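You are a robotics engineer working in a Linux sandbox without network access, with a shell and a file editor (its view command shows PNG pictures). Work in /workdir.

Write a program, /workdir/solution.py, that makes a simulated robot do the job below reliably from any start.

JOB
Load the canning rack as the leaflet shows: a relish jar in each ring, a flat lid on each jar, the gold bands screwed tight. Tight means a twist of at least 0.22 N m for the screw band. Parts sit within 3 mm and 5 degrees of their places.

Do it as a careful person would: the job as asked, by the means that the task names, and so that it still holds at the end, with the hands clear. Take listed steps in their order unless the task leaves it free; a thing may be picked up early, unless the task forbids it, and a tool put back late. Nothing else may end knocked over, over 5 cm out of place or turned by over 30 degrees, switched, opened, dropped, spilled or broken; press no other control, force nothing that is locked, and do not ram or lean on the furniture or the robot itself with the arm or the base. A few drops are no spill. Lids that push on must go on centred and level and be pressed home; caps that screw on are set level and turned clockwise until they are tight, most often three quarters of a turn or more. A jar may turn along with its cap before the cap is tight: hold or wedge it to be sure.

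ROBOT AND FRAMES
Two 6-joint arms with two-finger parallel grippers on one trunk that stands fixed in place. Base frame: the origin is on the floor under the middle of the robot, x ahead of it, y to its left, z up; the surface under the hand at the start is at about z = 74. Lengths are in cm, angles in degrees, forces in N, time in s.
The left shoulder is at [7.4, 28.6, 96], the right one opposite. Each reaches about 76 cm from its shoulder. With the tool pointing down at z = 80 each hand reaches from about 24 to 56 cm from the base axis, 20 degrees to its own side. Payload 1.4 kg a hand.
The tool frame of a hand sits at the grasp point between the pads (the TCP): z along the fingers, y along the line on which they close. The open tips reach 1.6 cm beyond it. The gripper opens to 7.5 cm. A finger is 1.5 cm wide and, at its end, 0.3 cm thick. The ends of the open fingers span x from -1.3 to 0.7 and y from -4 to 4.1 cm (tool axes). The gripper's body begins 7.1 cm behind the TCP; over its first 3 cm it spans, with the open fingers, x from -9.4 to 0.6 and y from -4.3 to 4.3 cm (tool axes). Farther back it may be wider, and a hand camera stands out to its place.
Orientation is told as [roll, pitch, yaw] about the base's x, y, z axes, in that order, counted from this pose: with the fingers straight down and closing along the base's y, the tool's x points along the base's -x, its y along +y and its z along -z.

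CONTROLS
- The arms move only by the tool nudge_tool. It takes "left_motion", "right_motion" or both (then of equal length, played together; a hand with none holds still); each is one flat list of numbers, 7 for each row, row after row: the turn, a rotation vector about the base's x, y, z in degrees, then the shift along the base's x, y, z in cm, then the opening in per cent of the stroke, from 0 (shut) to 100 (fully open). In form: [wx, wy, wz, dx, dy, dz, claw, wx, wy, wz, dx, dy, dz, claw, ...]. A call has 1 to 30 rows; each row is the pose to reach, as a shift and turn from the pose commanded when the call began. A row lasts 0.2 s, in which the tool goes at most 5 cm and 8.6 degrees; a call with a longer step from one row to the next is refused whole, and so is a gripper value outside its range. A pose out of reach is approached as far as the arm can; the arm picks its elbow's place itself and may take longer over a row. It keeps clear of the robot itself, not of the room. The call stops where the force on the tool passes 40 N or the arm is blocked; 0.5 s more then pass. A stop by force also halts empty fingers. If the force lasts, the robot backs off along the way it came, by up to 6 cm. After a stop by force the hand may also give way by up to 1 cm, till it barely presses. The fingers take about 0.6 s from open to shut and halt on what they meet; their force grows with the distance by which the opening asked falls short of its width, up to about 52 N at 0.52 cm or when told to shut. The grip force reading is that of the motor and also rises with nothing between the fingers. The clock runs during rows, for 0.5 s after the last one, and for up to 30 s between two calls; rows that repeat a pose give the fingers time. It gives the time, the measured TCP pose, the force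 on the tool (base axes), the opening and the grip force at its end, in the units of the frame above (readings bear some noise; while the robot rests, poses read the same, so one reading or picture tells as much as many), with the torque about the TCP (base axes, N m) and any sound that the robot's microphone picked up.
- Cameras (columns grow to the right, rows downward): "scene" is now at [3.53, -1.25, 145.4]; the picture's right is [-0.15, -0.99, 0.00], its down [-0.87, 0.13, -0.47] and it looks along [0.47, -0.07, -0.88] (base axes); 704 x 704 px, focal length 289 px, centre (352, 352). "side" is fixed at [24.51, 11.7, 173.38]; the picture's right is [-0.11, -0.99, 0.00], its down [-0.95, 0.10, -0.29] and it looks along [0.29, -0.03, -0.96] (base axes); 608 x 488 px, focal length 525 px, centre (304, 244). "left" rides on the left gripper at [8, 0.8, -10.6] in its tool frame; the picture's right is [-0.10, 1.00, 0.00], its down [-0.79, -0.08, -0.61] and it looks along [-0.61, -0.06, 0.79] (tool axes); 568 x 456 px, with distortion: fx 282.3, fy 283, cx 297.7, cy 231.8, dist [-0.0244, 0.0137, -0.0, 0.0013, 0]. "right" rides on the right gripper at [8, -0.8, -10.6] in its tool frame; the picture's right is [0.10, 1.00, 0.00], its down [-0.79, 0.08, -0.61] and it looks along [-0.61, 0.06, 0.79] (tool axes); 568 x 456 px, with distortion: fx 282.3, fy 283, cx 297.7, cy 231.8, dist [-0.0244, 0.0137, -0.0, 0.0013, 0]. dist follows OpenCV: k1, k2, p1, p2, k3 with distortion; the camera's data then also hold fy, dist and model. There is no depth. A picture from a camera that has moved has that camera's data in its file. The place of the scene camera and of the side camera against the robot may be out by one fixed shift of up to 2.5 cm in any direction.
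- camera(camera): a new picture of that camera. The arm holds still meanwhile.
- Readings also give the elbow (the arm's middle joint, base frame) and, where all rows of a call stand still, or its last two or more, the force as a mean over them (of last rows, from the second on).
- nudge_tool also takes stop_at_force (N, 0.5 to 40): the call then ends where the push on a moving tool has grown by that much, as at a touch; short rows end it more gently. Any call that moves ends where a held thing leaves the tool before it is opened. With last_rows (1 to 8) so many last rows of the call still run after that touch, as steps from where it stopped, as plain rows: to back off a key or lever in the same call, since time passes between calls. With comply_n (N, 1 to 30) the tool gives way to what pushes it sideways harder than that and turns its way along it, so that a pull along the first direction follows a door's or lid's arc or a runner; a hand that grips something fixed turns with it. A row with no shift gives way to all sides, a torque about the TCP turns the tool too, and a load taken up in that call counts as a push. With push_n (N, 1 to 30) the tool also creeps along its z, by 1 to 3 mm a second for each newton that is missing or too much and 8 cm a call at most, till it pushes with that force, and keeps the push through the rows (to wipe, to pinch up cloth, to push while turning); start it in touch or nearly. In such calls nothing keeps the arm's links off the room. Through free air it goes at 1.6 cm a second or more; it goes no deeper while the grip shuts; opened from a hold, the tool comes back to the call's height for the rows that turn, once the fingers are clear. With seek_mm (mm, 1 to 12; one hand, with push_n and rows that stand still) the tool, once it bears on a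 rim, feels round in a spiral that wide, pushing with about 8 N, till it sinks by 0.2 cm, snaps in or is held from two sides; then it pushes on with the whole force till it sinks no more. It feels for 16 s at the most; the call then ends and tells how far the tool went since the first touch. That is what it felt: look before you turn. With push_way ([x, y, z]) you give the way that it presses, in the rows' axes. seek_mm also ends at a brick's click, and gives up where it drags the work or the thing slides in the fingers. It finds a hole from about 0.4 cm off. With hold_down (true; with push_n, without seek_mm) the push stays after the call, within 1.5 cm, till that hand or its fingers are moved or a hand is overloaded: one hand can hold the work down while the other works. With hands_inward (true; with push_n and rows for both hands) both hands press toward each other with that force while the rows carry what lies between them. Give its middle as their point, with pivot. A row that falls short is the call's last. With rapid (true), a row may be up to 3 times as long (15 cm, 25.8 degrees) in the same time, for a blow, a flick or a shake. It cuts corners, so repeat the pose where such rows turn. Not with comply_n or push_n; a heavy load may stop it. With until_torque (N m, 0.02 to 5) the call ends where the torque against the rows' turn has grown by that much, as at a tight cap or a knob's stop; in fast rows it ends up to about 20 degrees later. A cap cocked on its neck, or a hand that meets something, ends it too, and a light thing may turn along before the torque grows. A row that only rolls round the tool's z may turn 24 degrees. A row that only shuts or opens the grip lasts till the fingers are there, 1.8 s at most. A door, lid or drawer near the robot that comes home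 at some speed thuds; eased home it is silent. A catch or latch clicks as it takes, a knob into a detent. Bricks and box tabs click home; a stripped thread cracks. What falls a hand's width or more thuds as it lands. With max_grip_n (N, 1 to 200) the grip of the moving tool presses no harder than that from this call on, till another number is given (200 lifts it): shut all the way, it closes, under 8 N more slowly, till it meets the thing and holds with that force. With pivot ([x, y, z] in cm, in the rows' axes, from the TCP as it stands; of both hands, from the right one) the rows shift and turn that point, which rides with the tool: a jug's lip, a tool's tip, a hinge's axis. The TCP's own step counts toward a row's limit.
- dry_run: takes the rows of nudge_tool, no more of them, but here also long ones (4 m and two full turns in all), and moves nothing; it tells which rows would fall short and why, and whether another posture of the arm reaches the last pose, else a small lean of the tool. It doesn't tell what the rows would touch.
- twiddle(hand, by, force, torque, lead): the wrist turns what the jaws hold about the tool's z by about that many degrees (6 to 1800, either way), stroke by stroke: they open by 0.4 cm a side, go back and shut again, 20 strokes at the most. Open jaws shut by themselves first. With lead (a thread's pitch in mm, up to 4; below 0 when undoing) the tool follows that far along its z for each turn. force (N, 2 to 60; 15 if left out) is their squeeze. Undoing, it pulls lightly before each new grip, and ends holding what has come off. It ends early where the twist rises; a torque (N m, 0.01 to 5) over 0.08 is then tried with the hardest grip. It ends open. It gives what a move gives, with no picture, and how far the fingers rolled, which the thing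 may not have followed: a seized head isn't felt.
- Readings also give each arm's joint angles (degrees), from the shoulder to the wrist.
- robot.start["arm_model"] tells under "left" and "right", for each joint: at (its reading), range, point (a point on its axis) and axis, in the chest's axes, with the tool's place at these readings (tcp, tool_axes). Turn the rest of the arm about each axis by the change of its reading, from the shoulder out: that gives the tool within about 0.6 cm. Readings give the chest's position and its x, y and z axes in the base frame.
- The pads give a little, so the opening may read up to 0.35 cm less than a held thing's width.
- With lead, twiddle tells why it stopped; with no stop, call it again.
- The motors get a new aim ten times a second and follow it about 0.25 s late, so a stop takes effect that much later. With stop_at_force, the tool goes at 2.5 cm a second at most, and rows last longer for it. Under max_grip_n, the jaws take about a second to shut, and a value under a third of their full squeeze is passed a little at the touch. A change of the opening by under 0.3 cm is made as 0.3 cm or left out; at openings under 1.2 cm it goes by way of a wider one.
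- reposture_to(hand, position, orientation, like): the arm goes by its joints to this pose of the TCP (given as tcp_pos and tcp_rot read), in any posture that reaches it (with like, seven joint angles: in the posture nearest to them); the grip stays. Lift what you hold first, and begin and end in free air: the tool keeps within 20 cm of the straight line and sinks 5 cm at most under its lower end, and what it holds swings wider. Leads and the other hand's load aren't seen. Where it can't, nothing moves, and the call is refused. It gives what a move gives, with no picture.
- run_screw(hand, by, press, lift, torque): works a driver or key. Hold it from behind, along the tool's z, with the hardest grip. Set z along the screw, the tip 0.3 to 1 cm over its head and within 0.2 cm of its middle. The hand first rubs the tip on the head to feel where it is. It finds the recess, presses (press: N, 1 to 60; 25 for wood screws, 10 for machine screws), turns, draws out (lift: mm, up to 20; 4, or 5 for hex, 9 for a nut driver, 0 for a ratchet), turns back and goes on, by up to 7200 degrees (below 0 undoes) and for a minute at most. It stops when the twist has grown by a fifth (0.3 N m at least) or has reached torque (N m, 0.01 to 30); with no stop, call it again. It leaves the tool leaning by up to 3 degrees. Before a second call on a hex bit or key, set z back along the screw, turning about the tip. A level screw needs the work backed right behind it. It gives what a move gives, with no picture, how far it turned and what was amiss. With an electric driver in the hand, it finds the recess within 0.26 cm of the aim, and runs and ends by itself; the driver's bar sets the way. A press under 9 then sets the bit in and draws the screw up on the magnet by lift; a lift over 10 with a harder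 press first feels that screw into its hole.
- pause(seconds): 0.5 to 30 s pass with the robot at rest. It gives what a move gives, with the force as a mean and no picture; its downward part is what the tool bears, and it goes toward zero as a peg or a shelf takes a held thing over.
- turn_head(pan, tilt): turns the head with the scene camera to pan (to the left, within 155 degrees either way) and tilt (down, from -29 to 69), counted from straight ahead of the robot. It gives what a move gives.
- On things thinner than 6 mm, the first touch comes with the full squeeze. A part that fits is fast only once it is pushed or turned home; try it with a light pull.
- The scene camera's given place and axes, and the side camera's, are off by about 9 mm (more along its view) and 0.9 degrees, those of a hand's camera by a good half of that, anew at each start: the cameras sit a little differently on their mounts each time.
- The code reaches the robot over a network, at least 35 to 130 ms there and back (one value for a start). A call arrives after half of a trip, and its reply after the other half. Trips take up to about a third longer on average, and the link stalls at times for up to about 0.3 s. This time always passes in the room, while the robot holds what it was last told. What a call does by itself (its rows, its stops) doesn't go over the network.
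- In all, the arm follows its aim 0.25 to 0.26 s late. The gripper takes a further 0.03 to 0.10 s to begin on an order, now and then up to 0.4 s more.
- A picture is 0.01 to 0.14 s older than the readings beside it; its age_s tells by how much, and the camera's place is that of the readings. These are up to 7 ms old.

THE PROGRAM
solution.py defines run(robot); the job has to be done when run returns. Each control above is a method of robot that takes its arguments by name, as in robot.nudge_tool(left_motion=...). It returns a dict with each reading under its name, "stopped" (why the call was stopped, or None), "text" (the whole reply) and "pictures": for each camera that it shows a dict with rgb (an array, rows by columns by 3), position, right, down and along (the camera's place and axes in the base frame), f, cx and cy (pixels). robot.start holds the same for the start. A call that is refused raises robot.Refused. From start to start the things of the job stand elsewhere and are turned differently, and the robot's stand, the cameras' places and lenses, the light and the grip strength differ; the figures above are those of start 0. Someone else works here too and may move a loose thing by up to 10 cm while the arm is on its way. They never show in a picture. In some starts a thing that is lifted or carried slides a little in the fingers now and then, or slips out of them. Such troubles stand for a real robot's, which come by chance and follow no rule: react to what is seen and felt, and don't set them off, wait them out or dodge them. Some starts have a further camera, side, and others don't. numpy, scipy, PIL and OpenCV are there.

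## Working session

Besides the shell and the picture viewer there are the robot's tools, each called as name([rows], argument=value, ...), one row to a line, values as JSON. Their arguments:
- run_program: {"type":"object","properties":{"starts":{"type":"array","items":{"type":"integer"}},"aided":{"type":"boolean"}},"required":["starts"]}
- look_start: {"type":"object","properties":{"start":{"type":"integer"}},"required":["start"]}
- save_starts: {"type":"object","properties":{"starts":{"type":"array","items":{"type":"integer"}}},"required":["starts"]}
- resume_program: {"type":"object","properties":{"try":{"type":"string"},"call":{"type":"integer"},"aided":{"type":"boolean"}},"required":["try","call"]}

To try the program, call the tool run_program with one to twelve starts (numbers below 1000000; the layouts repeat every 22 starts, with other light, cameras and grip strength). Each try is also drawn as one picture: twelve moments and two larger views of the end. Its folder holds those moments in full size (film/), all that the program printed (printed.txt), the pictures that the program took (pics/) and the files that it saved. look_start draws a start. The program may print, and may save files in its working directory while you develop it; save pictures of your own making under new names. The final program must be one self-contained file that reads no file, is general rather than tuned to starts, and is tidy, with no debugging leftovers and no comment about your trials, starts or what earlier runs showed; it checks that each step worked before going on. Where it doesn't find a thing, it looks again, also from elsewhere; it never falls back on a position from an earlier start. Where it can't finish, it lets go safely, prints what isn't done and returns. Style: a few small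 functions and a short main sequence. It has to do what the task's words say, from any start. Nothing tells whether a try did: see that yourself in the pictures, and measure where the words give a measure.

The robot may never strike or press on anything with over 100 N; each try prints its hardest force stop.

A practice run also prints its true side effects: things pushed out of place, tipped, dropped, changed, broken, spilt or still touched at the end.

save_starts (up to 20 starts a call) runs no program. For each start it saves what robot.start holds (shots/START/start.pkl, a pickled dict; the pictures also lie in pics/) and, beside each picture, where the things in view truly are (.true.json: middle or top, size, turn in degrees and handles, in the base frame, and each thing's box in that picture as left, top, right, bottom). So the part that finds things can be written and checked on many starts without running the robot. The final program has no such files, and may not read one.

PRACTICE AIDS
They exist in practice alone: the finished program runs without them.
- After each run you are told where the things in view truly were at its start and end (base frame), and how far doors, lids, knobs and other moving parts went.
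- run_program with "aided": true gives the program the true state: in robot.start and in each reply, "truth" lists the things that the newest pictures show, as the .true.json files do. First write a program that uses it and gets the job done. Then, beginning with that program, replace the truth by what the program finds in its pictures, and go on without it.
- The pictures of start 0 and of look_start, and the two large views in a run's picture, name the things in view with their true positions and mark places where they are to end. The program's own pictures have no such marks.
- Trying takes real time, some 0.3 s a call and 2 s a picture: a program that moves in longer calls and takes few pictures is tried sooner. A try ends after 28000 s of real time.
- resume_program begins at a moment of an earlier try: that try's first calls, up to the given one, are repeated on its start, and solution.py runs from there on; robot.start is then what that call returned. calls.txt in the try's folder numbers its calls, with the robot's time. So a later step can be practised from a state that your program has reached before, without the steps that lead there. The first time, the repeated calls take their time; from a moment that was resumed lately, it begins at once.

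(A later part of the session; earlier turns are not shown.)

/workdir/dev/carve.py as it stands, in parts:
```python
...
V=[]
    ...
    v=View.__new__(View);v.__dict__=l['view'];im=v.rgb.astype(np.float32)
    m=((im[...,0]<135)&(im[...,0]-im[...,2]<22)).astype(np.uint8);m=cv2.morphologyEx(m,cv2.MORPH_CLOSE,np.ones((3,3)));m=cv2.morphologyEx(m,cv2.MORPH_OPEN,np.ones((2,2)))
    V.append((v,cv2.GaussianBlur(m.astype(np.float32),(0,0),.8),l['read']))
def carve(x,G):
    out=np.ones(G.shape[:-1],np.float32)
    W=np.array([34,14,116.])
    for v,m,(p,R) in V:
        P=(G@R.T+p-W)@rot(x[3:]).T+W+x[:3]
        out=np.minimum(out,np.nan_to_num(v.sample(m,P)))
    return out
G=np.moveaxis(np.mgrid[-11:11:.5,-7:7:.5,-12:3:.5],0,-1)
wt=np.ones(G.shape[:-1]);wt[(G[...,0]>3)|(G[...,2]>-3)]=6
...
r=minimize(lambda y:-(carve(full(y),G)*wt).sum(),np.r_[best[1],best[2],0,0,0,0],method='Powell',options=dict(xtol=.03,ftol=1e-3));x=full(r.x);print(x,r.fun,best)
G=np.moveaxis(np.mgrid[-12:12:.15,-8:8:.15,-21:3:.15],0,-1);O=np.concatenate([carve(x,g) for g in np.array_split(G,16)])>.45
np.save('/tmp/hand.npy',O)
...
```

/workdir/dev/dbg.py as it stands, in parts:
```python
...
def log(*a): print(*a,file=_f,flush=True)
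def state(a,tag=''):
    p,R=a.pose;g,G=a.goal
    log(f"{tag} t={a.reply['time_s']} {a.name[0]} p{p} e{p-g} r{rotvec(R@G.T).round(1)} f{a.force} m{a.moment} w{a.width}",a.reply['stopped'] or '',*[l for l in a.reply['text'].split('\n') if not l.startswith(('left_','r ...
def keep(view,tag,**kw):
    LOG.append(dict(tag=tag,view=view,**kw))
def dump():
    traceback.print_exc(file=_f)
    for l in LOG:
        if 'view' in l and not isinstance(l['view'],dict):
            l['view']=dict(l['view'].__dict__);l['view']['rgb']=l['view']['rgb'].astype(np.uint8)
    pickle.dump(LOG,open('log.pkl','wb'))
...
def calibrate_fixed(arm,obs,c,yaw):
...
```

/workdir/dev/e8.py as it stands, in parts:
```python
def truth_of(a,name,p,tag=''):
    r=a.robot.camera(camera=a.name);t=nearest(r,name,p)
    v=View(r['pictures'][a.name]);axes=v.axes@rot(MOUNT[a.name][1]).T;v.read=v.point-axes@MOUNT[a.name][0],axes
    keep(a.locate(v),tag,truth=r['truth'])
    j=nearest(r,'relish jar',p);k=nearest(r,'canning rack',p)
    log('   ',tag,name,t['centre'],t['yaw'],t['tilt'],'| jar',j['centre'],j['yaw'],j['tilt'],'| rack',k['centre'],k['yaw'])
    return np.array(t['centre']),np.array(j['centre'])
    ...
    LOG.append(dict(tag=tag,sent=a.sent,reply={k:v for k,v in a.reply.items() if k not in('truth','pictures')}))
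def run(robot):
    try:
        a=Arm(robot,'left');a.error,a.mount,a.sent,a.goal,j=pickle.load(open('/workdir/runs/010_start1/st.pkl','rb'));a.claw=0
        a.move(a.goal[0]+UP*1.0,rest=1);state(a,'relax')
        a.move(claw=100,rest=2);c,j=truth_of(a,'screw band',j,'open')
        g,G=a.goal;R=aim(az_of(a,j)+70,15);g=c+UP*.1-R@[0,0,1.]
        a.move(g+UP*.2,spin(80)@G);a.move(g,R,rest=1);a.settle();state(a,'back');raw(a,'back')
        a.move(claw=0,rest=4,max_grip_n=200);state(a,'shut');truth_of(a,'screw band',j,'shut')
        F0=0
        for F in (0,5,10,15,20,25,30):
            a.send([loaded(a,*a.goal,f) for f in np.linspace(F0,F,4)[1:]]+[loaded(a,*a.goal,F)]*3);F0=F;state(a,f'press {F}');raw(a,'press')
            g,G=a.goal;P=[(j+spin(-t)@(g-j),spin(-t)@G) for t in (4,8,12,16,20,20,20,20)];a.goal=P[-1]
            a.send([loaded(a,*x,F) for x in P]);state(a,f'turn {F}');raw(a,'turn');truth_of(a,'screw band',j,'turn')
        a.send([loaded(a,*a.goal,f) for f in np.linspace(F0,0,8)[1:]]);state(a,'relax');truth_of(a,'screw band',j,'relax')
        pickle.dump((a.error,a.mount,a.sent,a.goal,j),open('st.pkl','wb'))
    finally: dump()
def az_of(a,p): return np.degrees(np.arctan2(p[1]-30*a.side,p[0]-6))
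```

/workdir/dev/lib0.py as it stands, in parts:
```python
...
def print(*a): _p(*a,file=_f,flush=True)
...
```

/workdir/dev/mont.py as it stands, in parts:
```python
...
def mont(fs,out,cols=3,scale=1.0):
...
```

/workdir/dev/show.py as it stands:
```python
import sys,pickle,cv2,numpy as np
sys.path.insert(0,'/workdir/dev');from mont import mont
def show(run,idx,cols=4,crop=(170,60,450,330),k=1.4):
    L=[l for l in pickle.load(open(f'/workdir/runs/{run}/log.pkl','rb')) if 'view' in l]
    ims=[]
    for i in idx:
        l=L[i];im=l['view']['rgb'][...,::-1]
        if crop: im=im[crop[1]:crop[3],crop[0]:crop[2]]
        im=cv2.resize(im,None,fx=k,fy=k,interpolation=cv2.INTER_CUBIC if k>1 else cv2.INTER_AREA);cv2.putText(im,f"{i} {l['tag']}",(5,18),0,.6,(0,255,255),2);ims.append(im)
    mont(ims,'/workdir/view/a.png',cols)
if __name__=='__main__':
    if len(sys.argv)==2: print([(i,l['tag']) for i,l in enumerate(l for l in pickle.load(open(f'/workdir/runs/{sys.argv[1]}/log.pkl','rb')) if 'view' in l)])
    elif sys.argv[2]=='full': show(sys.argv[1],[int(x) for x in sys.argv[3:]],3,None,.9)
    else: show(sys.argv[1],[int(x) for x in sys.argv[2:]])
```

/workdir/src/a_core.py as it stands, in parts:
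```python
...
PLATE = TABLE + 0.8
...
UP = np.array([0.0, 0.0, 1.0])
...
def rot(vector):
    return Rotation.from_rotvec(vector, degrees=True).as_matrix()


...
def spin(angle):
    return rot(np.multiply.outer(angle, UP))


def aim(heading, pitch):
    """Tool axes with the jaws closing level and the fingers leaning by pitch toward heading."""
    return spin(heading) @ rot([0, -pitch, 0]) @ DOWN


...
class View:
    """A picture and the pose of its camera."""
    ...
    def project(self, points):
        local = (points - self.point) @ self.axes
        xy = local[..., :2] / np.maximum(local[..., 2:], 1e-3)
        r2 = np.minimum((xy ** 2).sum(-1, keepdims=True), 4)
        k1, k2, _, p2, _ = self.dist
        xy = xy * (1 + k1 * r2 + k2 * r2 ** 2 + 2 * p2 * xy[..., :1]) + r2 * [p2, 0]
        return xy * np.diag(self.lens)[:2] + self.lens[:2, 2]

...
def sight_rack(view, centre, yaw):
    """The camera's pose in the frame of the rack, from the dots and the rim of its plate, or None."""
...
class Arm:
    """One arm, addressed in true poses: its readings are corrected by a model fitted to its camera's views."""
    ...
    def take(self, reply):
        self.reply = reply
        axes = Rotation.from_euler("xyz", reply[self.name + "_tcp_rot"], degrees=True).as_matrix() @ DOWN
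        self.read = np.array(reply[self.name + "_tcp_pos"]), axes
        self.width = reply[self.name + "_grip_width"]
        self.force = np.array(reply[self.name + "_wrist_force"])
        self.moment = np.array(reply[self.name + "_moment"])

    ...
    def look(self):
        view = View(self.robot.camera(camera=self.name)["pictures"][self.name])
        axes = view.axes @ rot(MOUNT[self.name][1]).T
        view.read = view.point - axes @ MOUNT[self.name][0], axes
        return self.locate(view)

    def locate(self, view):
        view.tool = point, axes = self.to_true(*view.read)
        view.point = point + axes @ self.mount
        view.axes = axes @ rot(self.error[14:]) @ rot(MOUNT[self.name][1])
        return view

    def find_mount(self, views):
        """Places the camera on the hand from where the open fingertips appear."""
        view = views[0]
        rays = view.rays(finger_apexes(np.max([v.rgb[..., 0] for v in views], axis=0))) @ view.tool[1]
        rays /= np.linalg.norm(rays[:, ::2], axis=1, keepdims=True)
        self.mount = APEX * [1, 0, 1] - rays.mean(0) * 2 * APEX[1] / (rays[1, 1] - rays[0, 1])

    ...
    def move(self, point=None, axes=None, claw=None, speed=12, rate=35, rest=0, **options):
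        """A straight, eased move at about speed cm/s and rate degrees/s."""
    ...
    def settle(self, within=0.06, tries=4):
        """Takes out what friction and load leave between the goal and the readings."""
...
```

View /workdir/view/a.png

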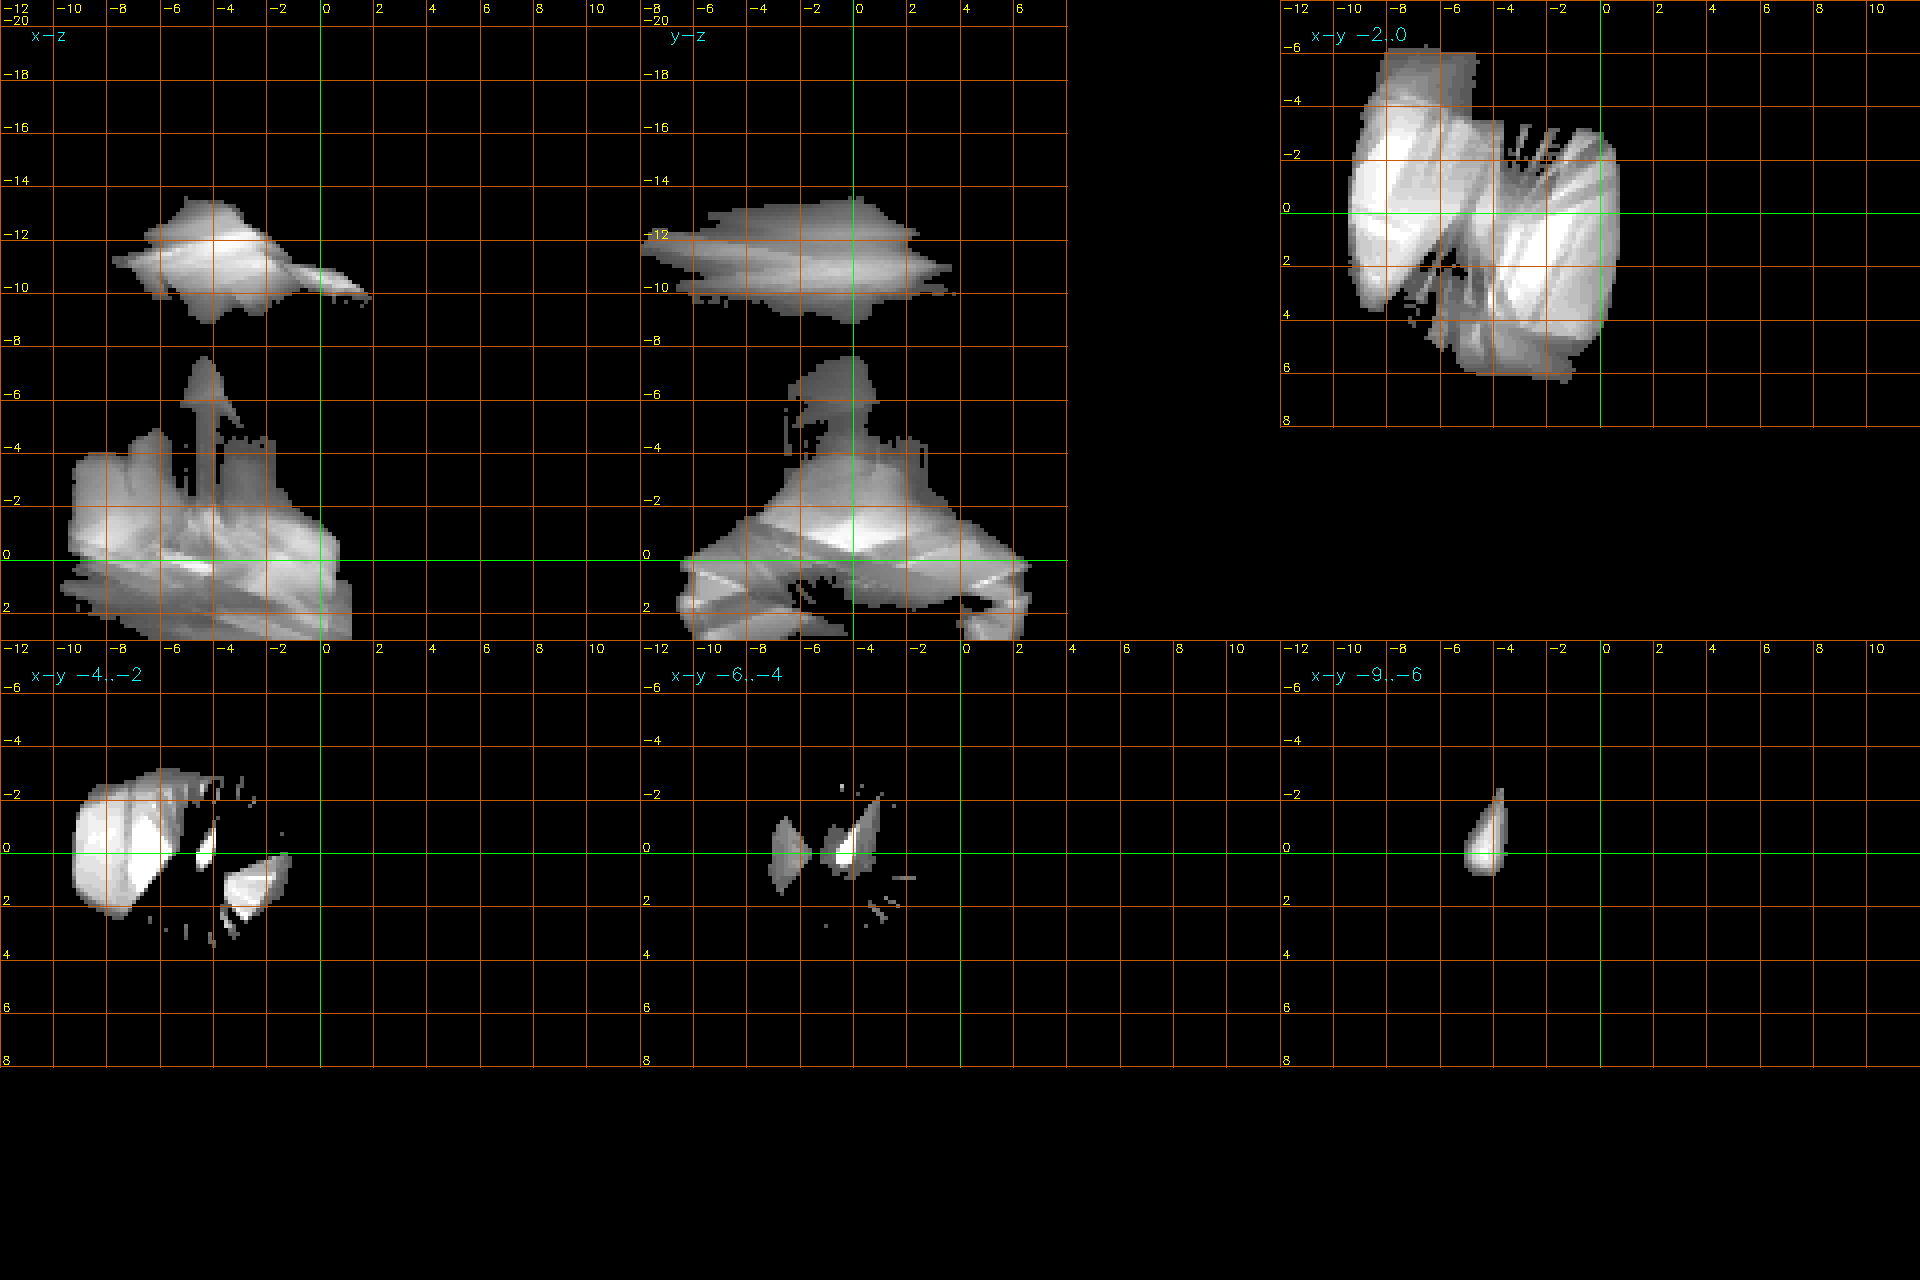

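```bash
cd /workdir; python - <<'E'
s=open('dev/carve.py').read()
a=s.index('G=np.moveaxis(np.mgrid[-11');b=s.index('G=np.moveaxis(np.mgrid[-12')
s=s[:a]+'''
pts=[(0,(311,149),'a'),(0,(357,218),'a'),(6,(776,578),'a'),(6,(660,757),'c'),(14,(1915,908),'a'),(14,(1715,888),'c'),(3,(1553,217),'a'),(3,(1408,343),'c'),(9,(1883,522),'a'),(9,(1910,603),'a'),(12,(928,920),'c'),(2,(1003,319),'c')]
W=np.array([34,14,116.])
def res(x):
    o=[]
    for i,uv,k in pts:
        v,m,(p,R)=V[i];c=v.project(p+R@[-3,0,-11]).astype(int);uv=(np.array(uv)%392-196)/1.4+c
        Q=np.array([[.3,3.9,1.6],[.3,-3.9,1.6]]) if k=='a' else x[None,6:9]
        e=v.project((Q@R.T+p-W)@rot(x[3:6]).T+W+x[:3])-uv;o+=list(e[np.argmin(np.linalg.norm(e,axis=1))])
    return np.r_[o,x[:3]/2,x[3:6]/3]
r=least_squares(res,np.r_[np.zeros(6),8,.8,-11]);print(r.x,r.fun.round(1));x=r.x[:6]
cv2.imwrite('view/b.png',np.hstack([V[i][1]*255 for i in (0,6)]))
'''+s[b:]
s=s.replace("m=((im[...,0]<135)&(im[...,0]-im[...,2]<22))","m=((im[...,0]<150)&(im[...,0]-im[...,2]<22))").replace("np.ones((3,3)))","np.ones((4,4)))")
open('dev/carve.py','w').write(s)
E
python dev/carve.py
```

```text
[ -2.72952332  -0.71505032  -1.69046528  -1.84764669  -3.30516271
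   0.35999342   8.94230219   0.56707045 -12.30897488] [ 1.8  0.8 -0.5  1.6 -1.2 -0.8  0.9  0.3  0.6 -0.7 -1.  -0.5  0.4  1.1
  0.5 -1.7 -0.1 -0.  -0.7 -1.5  0.5  0.9 -1.2  0.6 -1.4 -0.4 -0.8 -0.6
 -1.1  0.1][ WARN:0@0.326] global loadsave.cpp:1063 imwrite_ Unsupported depth image for selected encoder is fallbacked to CV_8U.
```

View /workdir/view/a.png

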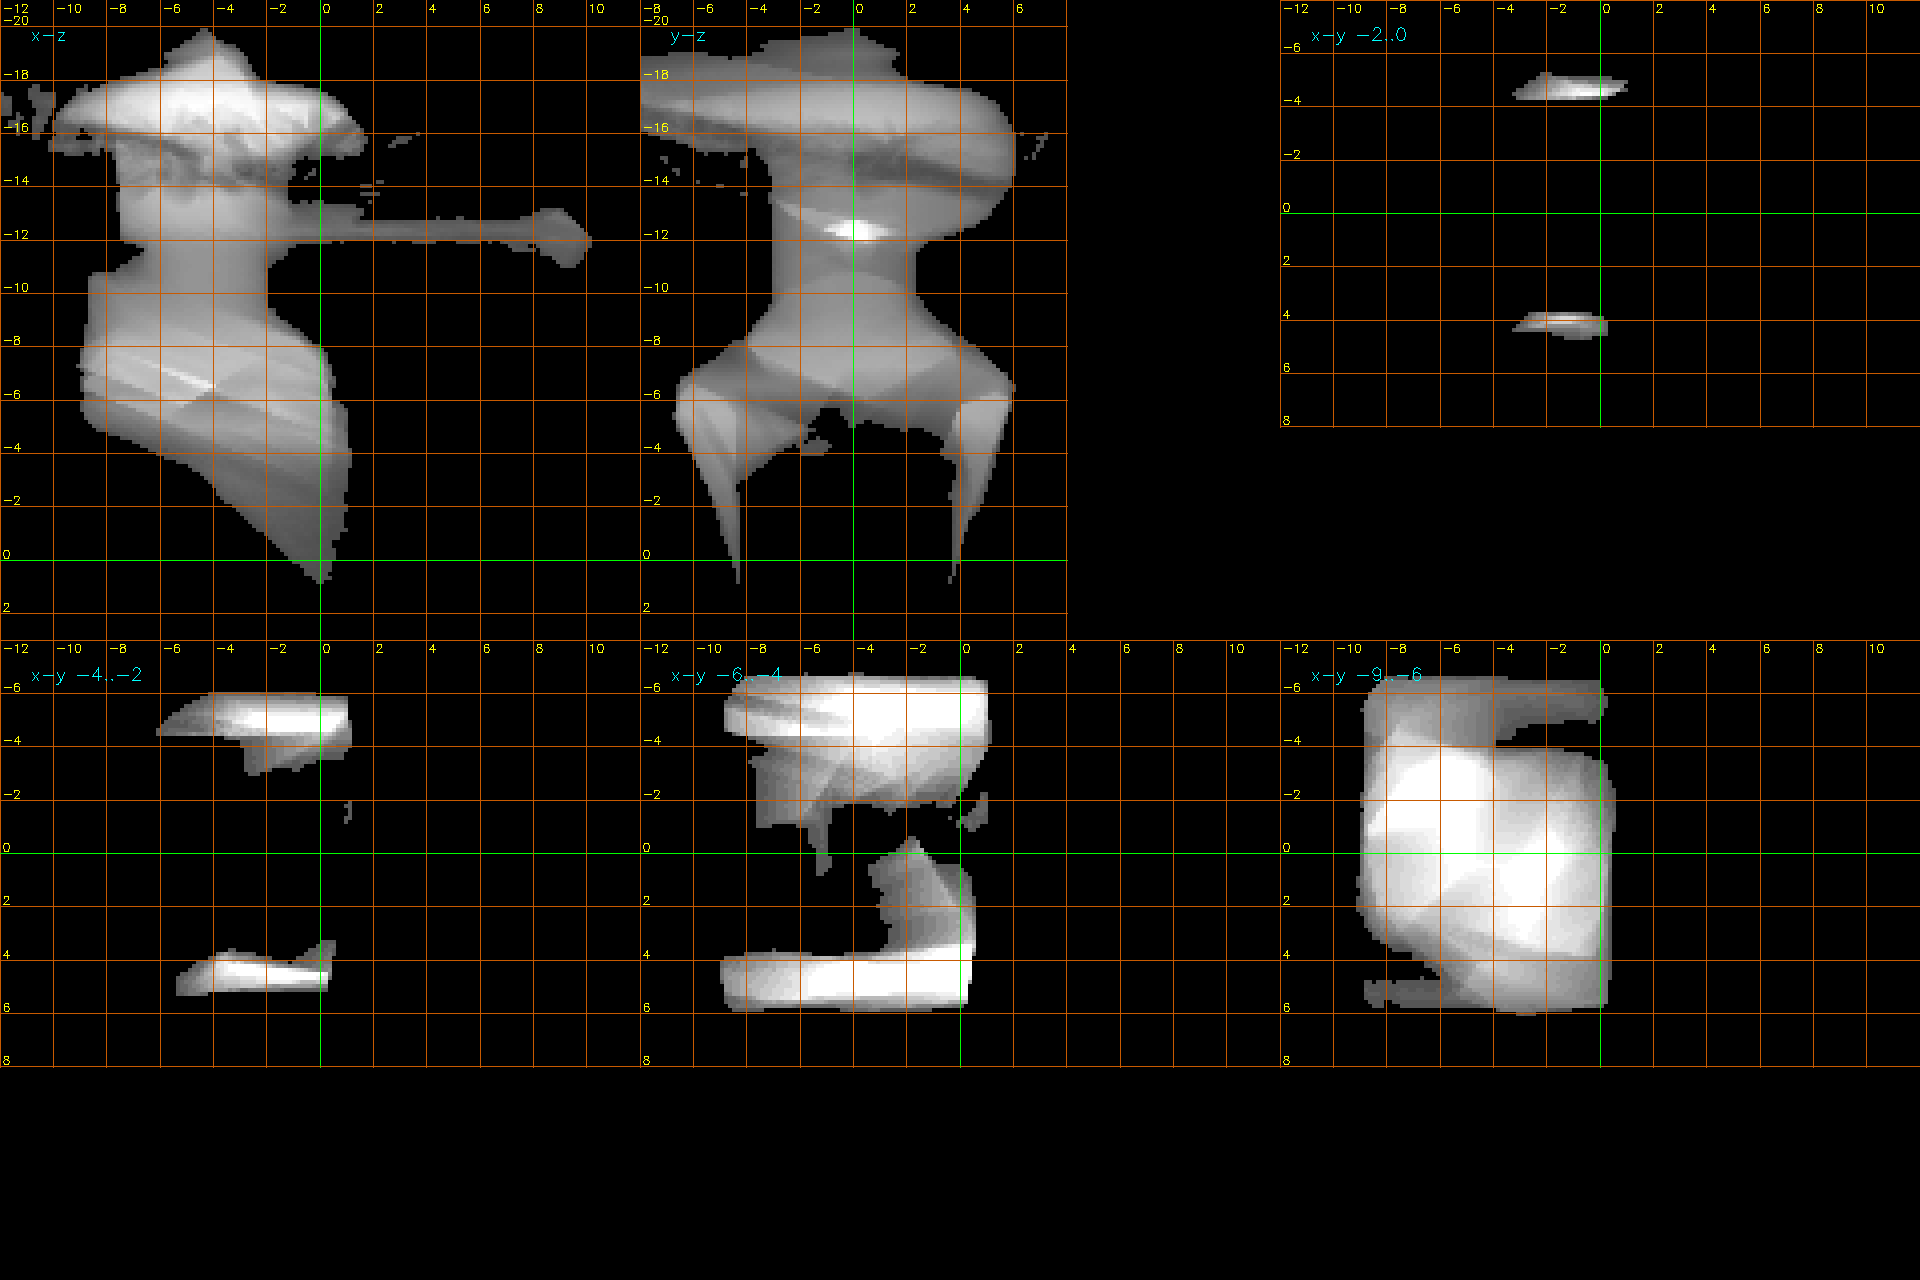

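```bash
cd /workdir; tail -1 runs/011_start1/calls.txt
python - <<'E'
s=open('dev/e8.py').read()
s=s[:s.index('def run')]+'''
def run(robot):
    try:
        a=Arm(robot,'left');a.error,a.mount,a.sent,a.goal,j=pickle.load(open('/workdir/runs/011_start1/st.pkl','rb'));a.claw=0
        b=Arm(robot,'right')
        a.move(claw=100,rest=2);a.move(a.goal[0]+UP*10)
        c=np.array([38.5,12.9,PLATE]);yaw=-2
        def cal(arm):
            az=az_of(arm,c);obs=[];vs=[];r=np.hypot(c[1]-30*arm.side,c[0]-6)
            for dh,pitch,back,z in((0,10,5,95),(50,20,5,91),(-50,20,5,91),(-55*arm.side,50,3,94),(0,35,5,91)):
                p=c-spin(az+dh)@[back,0,0]-spin(az)@[max(0,r-46),0,0];p[2]=z
                arm.move(p,aim(az+dh,pitch),speed=18,rest=2);v=arm.look();vs.append(v);keep(v,'cal')
                o=sight_rack(v,c,yaw);log('seen',o is not None)
                if o is not None:obs.append((v,o))
            for k in range(2):
                arm.find_mount([arm.locate(v) for v in vs]);calibrate_fixed(arm,obs,c,yaw)
        cal(a);a.move([33,28,95],aim(-90,50));cal(b)
        j=np.array([33.45,8.1,0])
        Rb=aim(90,58);gb=j+[0,-.2,78.9]-Rb@[0,0,1.2]
        b.move(gb+[0,-6,10],Rb,claw=92);b.move(gb+[0,-3,1.5],rest=1);b.settle();truth_of(b,'screw band',j,'b near');b.move(gb,speed=4);b.settle();state(b,'at');truth_of(b,'screw band',j,'b at')
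        b.move(claw=0,rest=5,max_grip_n=30);state(b,'shut');truth_of(b,'screw band',j,'b shut')
        Ra=aim(-82,50);ga=j+UP*82.3-Ra@[0,0,1.2]
        a.move(ga+[0,4,4],Ra,claw=92);a.settle();truth_of(a,'screw band',j,'a near');a.move(ga,speed=4);a.settle();state(a,'at');truth_of(a,'screw band',j,'a at')
        keep(View(robot.camera(camera='scene')['pictures']['scene']),'scene');keep(View(robot.camera(camera='side')['pictures']['side']),'side')
        a.move(claw=0,rest=5,max_grip_n=200);state(a,'shut');truth_of(a,'screw band',j,'a shut')
        for k in range(8):
            g,G=a.goal;Z=spin(-3)
            a.move(j+Z@(g-j),Z@G,rest=4);state(a,'turn');b.take(a.reply);state(b,'hold');truth_of(a,'screw band',j,'turn')
        pickle.dump([(x.error,x.mount,x.sent,x.goal,j) for x in (a,b)],open('st.pkl','wb'))
    finally: dump()
def az_of(a,p): return np.degrees(np.arctan2(p[1]-30*a.side,p[0]-6))
'''
open('dev/e10.py','w').write(s)
E
cat src/a_core.py dev/dbg.py dev/e10.py > solution.py
```

```text
273 302.5 s camera
```

resume_program(try="011_start1", call=273, aided=true)

```text
start 1: the program ran to its end; ended at 390 s after 66 calls; force stops 0; side effects: cn band1 is still touched; cn jar3 is still touched; picture: runs/014_start1/film.png
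truly, at the start (base frame, cm): canning rack middle [39.0, 12.0, 76.6], turned -88.0 degrees; relish jar middle [42.5, 43.0, 77.9], turned 112.0 degrees; flat lid middle [25.9, -9.6, 76.4], turned -101.0 degrees; relish jar middle [54.9, 44.2, 77.9], turned -173.0 degrees; flat lid middle [24.3, -18.1, 76.4], turned -101.0 degrees; relish jar middle [32.6, 30.0, 77.9], turned 137.0 degrees; flat lid middle [34.1, -11.1, 76.4], turned -101.0 degrees; relish jar middle [53.8, 31.5, 77.9], turned 34.0 degrees; flat lid middle [32.5, -19.6, 76.4], turned -101.0 degrees; screw band middle [43.0, -9.0, 74.7], turned -90.0 degrees; screw band middle [46.6, -17.3, 74.7], turned -85.0 degrees; screw band middle [54.9, -6.8, 74.7], turned 86.0 degrees; screw band middle [63.6, -14.1, 74.7], turned 141.0 degrees; peg board middle [29.2, -14.6, 75.1], turned -101.0 degrees; white pizza box lid flap middle [37.5, -31.9, 74.1], turned to 0.0 degrees (shut 90.0, open 0.0); white pizza box left lid wing middle [27.4, -42.2, 74.1], turned to 0.0 degrees (shut 90.0, open 0.0)
truly, at the end (base frame, cm): canning rack middle [38.5, 12.8, 76.6], turned -92.0 degrees; relish jar middle [42.5, 43.0, 77.9], turned 112.0 degrees; flat lid middle [25.9, -9.6, 76.4], turned -101.0 degrees; relish jar middle [54.9, 44.2, 77.9], turned -173.0 degrees; flat lid middle [24.3, -18.1, 76.4], turned -101.0 degrees; relish jar middle [33.8, 8.3, 78.7], turned 121.0 degrees; flat lid middle [33.8, 8.3, 82.6], turned -55.0 degrees; relish jar middle [53.8, 31.5, 77.9], turned 34.0 degrees; flat lid middle [32.5, -19.6, 76.4], turned -101.0 degrees; screw band middle [33.8, 8.3, 82.2], turned -101.0 degrees; screw band middle [46.6, -17.3, 74.7], turned -85.0 degrees; screw band middle [54.9, -6.8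, 74.7], turned 86.0 degrees; screw band middle [63.6, -14.1, 74.7], turned 141.0 degrees; peg board middle [29.2, -14.6, 75.1], turned -101.0 degrees; canning leaflet middle [70.0, 16.9, 87.3], turned -89.0 degrees; white pizza box lid flap middle [37.5, -31.9, 74.1], turned to 0.0 degrees (shut 90.0, open 0.0)
truly, parts that move: white pizza box lid flap turns from 90 (shut) to 0 (open) degrees: 0 at the start, 0 to 0 on the way, 0 at the end; white pizza box left lid wing turns from 90 (shut) to 0 (open) degrees: 0 at the start, 0 to 0 on the way, 0 at the end; white pizza box lid turns from 90 (shut) to 0 (open) degrees: 0 at the start, 0 to 0 on the way, 0 at the end
```

```bash
cd /workdir; cat runs/014_start1/out.txt; python dev/show.py 014_start1
```

```text
seen True
seen True
seen True
seen False
seen True
left [-0.65 -0.99  0.9  -3.54  1.36 -0.82  0.3  -1.25  1.46  0.23 -0.03 -1.09 -0.12  0.12  0.03  0.02  0.19] res 0.5555870778055871 [  7.82   0.11 -10.24]
left [-0.65 -0.97  0.86 -3.52  1.37 -0.76  0.29 -1.19  1.4   0.23 -0.03 -1.11 -0.12  0.1   0.04  0.02  0.26] res 0.5534214956211165 [  7.81   0.14 -10.25]
seen True
seen True
seen True
seen True
seen True
right [-0.4   0.9   0.04  4.75  0.38  0.77 -0.96  0.95 -0.08 -0.61 -0.5   1.93  0.07 -0.02 -0.06 -0.1   0.41] res 0.631066846839929 [  8.23  -1.34 -11.14]
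right [-0.39  0.82  0.16  4.71  0.39  0.9  -1.02  0.75  0.05 -0.63 -0.49  1.97  0.1   0.01 -0.05 -0.12  0.55] res 0.6522045809863652 [  8.27  -1.3  -11.13]
    b near screw band [54.9, -6.8, 74.7] 86.0 0 | jar [33.4, 8.1, 78.7] 135.0 0 | rack [38.5, 12.9, 76.6] -92.0
at t=357.0 r p[33.44  6.83 79.57] e[-0.01 -0.05  0.03] r[-0.   0.1 -0.1] f[ 0.9 -0.6  3.5] m[-0.01  0.01  0.08] w6.91 
    b at screw band [54.9, -6.8, 74.7] 86.0 0 | jar [33.4, 8.1, 78.7] 135.0 0 | rack [38.5, 12.9, 76.6] -92.0
shut t=359.6 r p[33.5   6.86 79.64] e[ 0.05 -0.02  0.11] r[ 0.2 -0.  -0.2] f[ 0.3 -1.1  1.1] m[-0.02  0.02 -0.05] w5.86 
    b shut screw band [54.9, -6.8, 74.7] 86.0 0 | jar [33.6, 8.1, 78.7] 135.0 0 | rack [38.5, 12.9, 76.6] -92.0
    a near screw band [54.9, -6.8, 74.7] 86.0 0 | jar [33.6, 8.1, 78.7] 135.0 0 | rack [38.5, 12.9, 76.6] -92.0
at t=373.1 l p[33.16  9.21 82.86] e[-0.16  0.2  -0.21] r[0.1 0.7 0. ] f[-1.2  7.   6.2] m[-0.02  0.16 -0.21] w6.91 
    a at screw band [54.9, -6.8, 74.7] 86.0 0 | jar [33.6, 8.0, 78.7] 135.0 0 | rack [38.5, 12.9, 76.6] -92.0
shut t=375.4 l p[33.25  9.31 82.79] e[-0.07  0.3  -0.28] r[0.6 0.4 0.4] f[ 1.7  1.2 -0.4] m[-0.1   0.17 -0.07] w5.7 
    a shut screw band [54.9, -6.8, 74.7] 86.0 0 | jar [33.5, 8.0, 78.7] 136.0 0 | rack [38.5, 12.8, 76.6] -92.0
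turn t=377.2 l p[33.33  9.34 82.82] e[-0.04  0.32 -0.25] r[1.2 0.5 2.3] f[-1.3  0.  -0.3] m[-0.05  0.21  0.21] w5.7 
hold t=377.2 r p[33.43  6.85 79.63] e[-0.02 -0.03  0.09] r[0.3 0.2 0.2] f[-0.3 -0.8  0.2] m[-0.01 -0.2  -0.1 ] w5.86 
    turn screw band [54.9, -6.8, 74.7] 86.0 0 | jar [33.5, 8.0, 78.7] 135.0 0 | rack [38.5, 12.8, 76.6] -92.0
turn t=379.1 l p[33.52  9.38 82.84] e[ 0.1   0.36 -0.23] r[1.3 0.5 2.7] f[-0.6 -2.1 -0.9] m[0.01 0.2  0.38] w5.7 
hold t=379.1 r p[33.53  6.89 79.66] e[0.08 0.01 0.13] r[ 0.2  0.1 -0.3] f[-1.6 -1.   0.6] m[-0.02 -0.2  -0.27] w5.86 
    turn screw band [54.9, -6.8, 74.7] 86.0 0 | jar [33.7, 8.1, 78.7] 135.0 0 | rack [38.5, 12.8, 76.6] -92.0
turn t=380.9 l p[33.62  9.44 82.86] e[ 0.16  0.42 -0.21] r[1.8 0.8 3. ] f[-0.4 -2.1 -1.6] m[0.02 0.19 0.62] w5.7 
hold t=380.9 r p[33.62  6.93 79.7 ] e[0.17 0.05 0.16] r[ 0.2  0.4 -1.2] f[-2.6  1.1  0.4] m[ 0.07 -0.17 -0.48] w5.86 
    turn screw band [54.9, -6.8, 74.7] 86.0 0 | jar [33.7, 8.1, 78.7] 134.0 0 | rack [38.5, 12.8, 76.6] -92.0
turn t=382.6 l p[33.76  9.48 82.9 ] e[ 0.25  0.47 -0.17] r[1.8 0.8 3.7] f[-1.9 -1.3  0.1] m[0.07 0.16 0.77] w5.7 
hold t=382.6 r p[33.68  6.93 79.7 ] e[0.23 0.05 0.16] r[ 0.1  0.7 -1.6] f[-2.3  1.3  0.5] m[ 0.03 -0.22 -0.59] w5.86 
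    turn screw band [54.9, -6.8, 74.7] 86.0 0 | jar [33.8, 8.2, 78.7] 133.0 1 | rack [38.5, 12.8, 76.6] -92.0
turn t=384.4 l p[33.84  9.46 82.89] e[ 0.28  0.45 -0.18] r[1.9 0.5 3.2] f[ 0.  -1.7 -0.4] m[0.1  0.12 0.65] w5.7 
hold t=384.4 r p[33.69  6.93 79.69] e[0.24 0.04 0.15] r[ 0.   0.7 -1.8] f[-1.6 -0.4 -0.2] m[ 0.03 -0.16 -0.59] w5.82 
    turn screw band [54.9, -6.8, 74.7] 86.0 0 | jar [33.8, 8.2, 78.7] 130.0 0 | rack [38.5, 12.8, 76.6] -92.0
turn t=386.2 l p[33.88  9.41 82.88] e[ 0.27  0.41 -0.19] r[2.  0.1 2.6] f[-1.  -1.1 -0.4] m[0.09 0.1  0.49] w5.7 
hold t=386.2 r p[33.69  6.95 79.67] e[0.24 0.07 0.13] r[-0.   0.4 -1.5] f[-1.8 -0.1  0. ] m[-0.01 -0.15 -0.39] w5.79 
    turn screw band [54.9, -6.8, 74.7] 86.0 0 | jar [33.8, 8.1, 78.7] 126.0 0 | rack [38.5, 12.8, 76.6] -92.0
turn t=388.0 l p[33.97  9.48 82.9 ] e[ 0.31  0.48 -0.18] r[2.  0.1 2.7] f[-1.1 -1.3 -0.4] m[0.11 0.17 0.65] w5.7 
hold t=388.0 r p[33.69  6.95 79.67] e[0.24 0.07 0.13] r[-0.   0.4 -1.5] f[-1.8 -0.2 -0.1] m[-0.01 -0.19 -0.52] w5.76 
    turn screw band [54.9, -6.8, 74.7] 86.0 0 | jar [33.8, 8.2, 78.7] 123.0 0 | rack [38.5, 12.8, 76.6] -92.0
turn t=389.8 l p[34.05  9.54 82.91] e[ 0.35  0.56 -0.16] r[2.2 0.7 3.3] f[-1.5 -0.7 -0.5] m[0.11 0.09 0.85] w5.7 
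hold t=389.8 r p[33.72  6.94 79.69] e[0.27 0.05 0.15] r[-0.   1.  -2.1] f[-3.1  1.2  1.4] m[ 0.05 -0.23 -0.75] w5.76 
    turn screw band [54.9, -6.8, 74.7] 86.0 0 | jar [33.8, 8.3, 78.7] 121.0 1 | rack [38.5, 12.8, 76.6] -92.0
NoneType: None
[(0, 'cal'), (1, 'cal'), (2, 'cal'), (3, 'cal'), (4, 'cal'), (5, 'cal'), (6, 'cal'), (7, 'cal'), (8, 'cal'), (9, 'cal'), (10, 'b near'), (11, 'b at'), (12, 'b shut'), (13, 'a near'), (14, 'a at'), (15, 'scene'), (16, 'side'), (17, 'a shut'), (18, 'turn'), (19, 'turn'), (20, 'turn'), (21, 'turn'), (22, 'turn'), (23, 'turn'), (24, 'turn'), (25, 'turn')]
```

```bash
cd /workdir; python - <<'E'
import pickle,cv2,numpy as np,sys
sys.path.insert(0,'dev');from mont import mont
exec(open('src/a_core.py').read())
L=[l for l in pickle.load(open('runs/014_start1/log.pkl','rb')) if 'view' in l]
ims=[]
for i in (10,11,13,14,15,16,17,25):
    l=L[i];v=View.__new__(View);v.__dict__=l['view']
    c=v.project(np.array([33.5,8.1,83.]));s=160 if i in(15,16) else 340
    im=cv2.resize(cv2.getRectSubPix(v.rgb[...,::-1].copy(),(s,s),(float(c[0]),float(c[1]))),(480,480),interpolation=cv2.INTER_CUBIC)
    im=(255*(im/255.)**.7).astype(np.uint8)
    cv2.putText(im,l['tag'],(5,18),0,.6,(0,255,255),2);ims.append(im)
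mont(ims,'view/a.png',4)
print([(t['name'],t['centre']) for t in L[25]['truth']])
E
```

```text
[('canning rack', [38.5, 12.8, 76.6]), ('relish jar', [42.5, 43.0, 77.9]), ('flat lid', [25.9, -9.6, 76.4]), ('relish jar', [54.9, 44.2, 77.9]), ('flat lid', [24.3, -18.1, 76.4]), ('relish jar', [33.8, 8.3, 78.7]), ('flat lid', [33.8, 8.3, 82.6]), ('relish jar', [53.8, 31.5, 77.9]), ('flat lid', [32.5, -19.6, 76.4]), ('screw band', [33.8, 8.3, 82.2]), ('screw band', [46.6, -17.3, 74.7]), ('screw band', [54.9, -6.8, 74.7]), ('screw band', [63.6, -14.1, 74.7]), ('peg board', [29.2, -14.6, 75.1]), ('canning leaflet', [70.0, 16.9, 87.3]), ('white pizza box lid flap', [37.5, -31.9, 74.1])]
```

View /workdir/view/a.png

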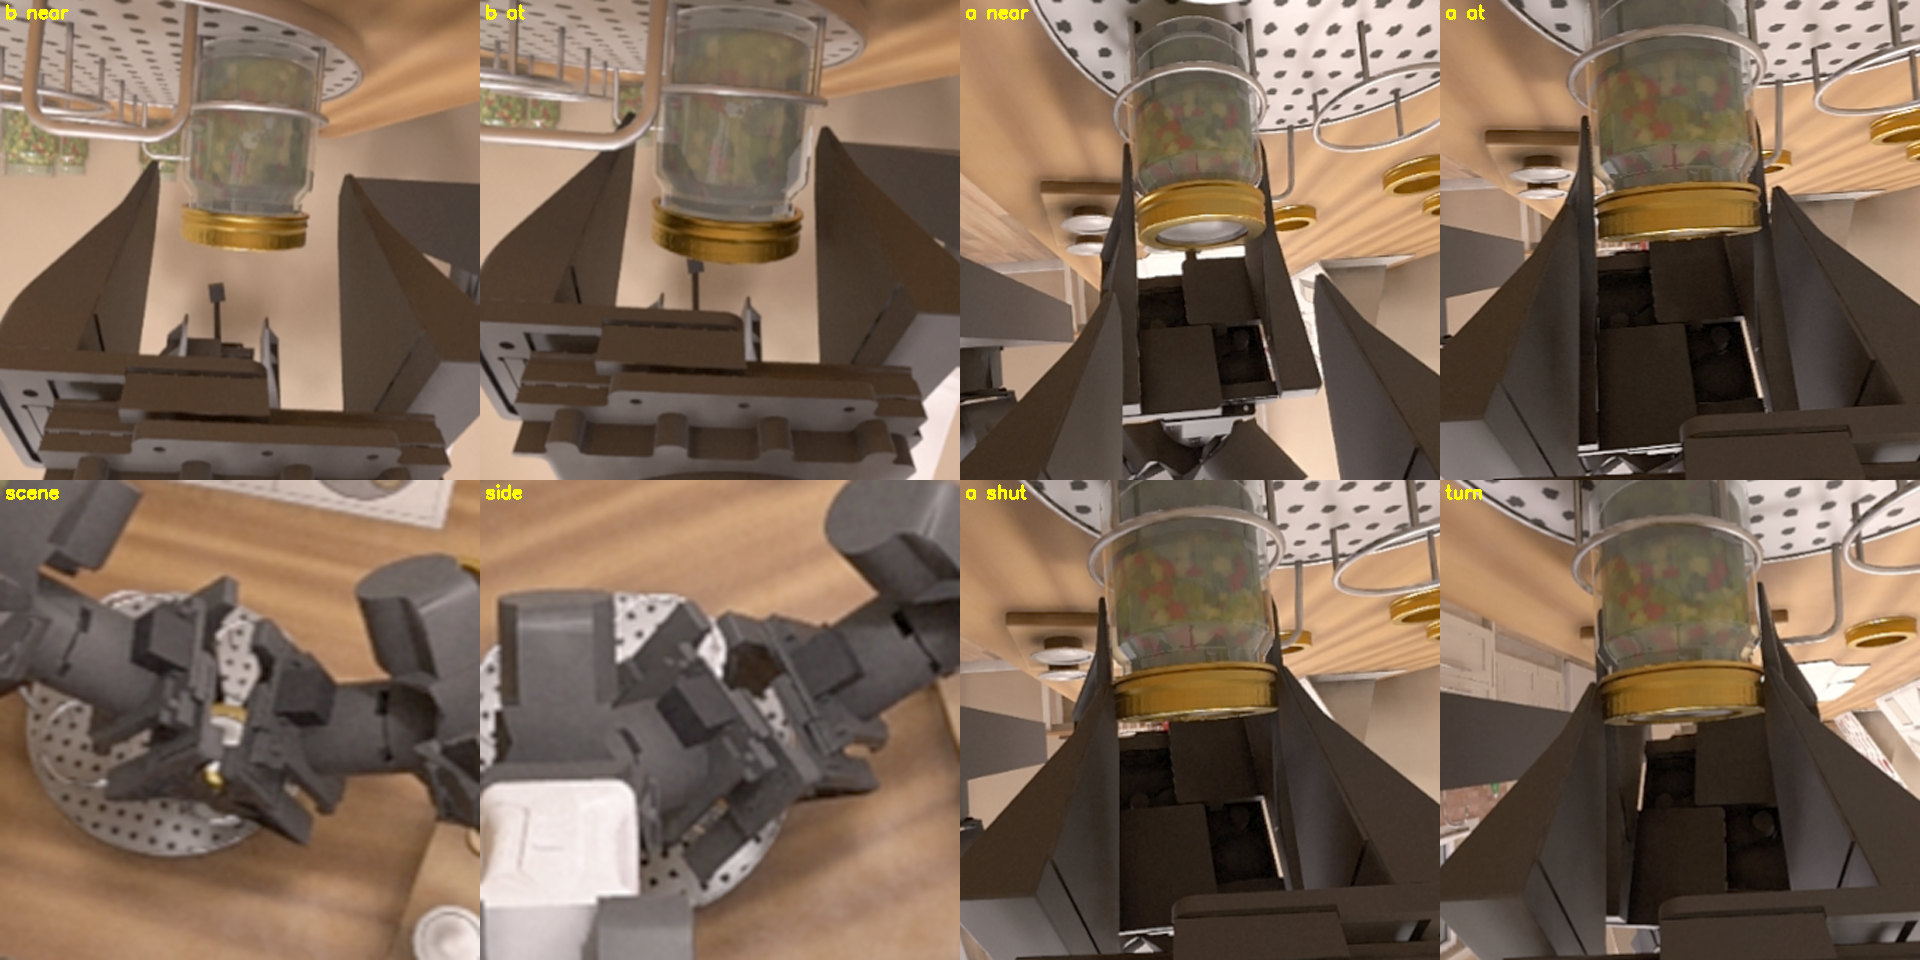

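```bash
cd /workdir; python - <<'E'
import pickle,numpy as np
for run,idx in (('011_start1',range(10)),('014_start1',range(10,26))):
  L=[l for l in pickle.load(open(f'runs/{run}/log.pkl','rb')) if 'view' in l]
  for i in idx:
    l=L[i]
    if 'truth' not in l: continue
    n=lambda nm:min((t for t in l['truth'] if t['name']==nm),key=lambda t:np.hypot(t['centre'][0]-33.5,t['centre'][1]-8))
    print(l['tag'],n('screw band')['yaw'],n('relish jar')['yaw'],(n('screw band')['yaw']-n('relish jar')['yaw'])%360,n('screw band')['centre'])
E
```

```text
open 58.0 -88.0 146.0 [33.3, 8.2, 82.2]
shut 58.0 -88.0 146.0 [33.2, 8.3, 82.2]
turn 38.0 -108.0 146.0 [33.2, 8.2, 82.2]
turn 19.0 -128.0 147.0 [33.3, 8.3, 82.2]
turn -2.0 -148.0 146.0 [33.3, 8.2, 82.2]
turn -21.0 -167.0 146.0 [33.4, 8.1, 82.2]
turn -41.0 174.0 145.0 [33.5, 8.0, 82.2]
turn -60.0 155.0 145.0 [33.6, 8.0, 82.2]
turn -80.0 136.0 144.0 [33.6, 8.0, 82.2]
relax -81.0 135.0 144.0 [33.4, 8.1, 82.2]
b near -81.0 135.0 144.0 [33.4, 8.1, 82.2]
b at -81.0 135.0 144.0 [33.4, 8.1, 82.2]
b shut -82.0 135.0 143.0 [33.6, 8.1, 82.2]
a near -82.0 135.0 143.0 [33.6, 8.1, 82.2]
a at -81.0 135.0 144.0 [33.6, 8.0, 82.2]
a shut -81.0 136.0 143.0 [33.5, 8.0, 82.2]
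turn -82.0 135.0 143.0 [33.6, 8.0, 82.2]
turn -84.0 135.0 141.0 [33.7, 8.1, 82.2]
turn -87.0 134.0 139.0 [33.8, 8.1, 82.2]
turn -89.0 133.0 138.0 [33.8, 8.2, 82.2]
turn -93.0 130.0 137.0 [33.8, 8.2, 82.2]
turn -96.0 126.0 138.0 [33.8, 8.1, 82.2]
turn -99.0 123.0 138.0 [33.8, 8.2, 82.2]
turn -101.0 121.0 138.0 [33.8, 8.3, 82.2]
```

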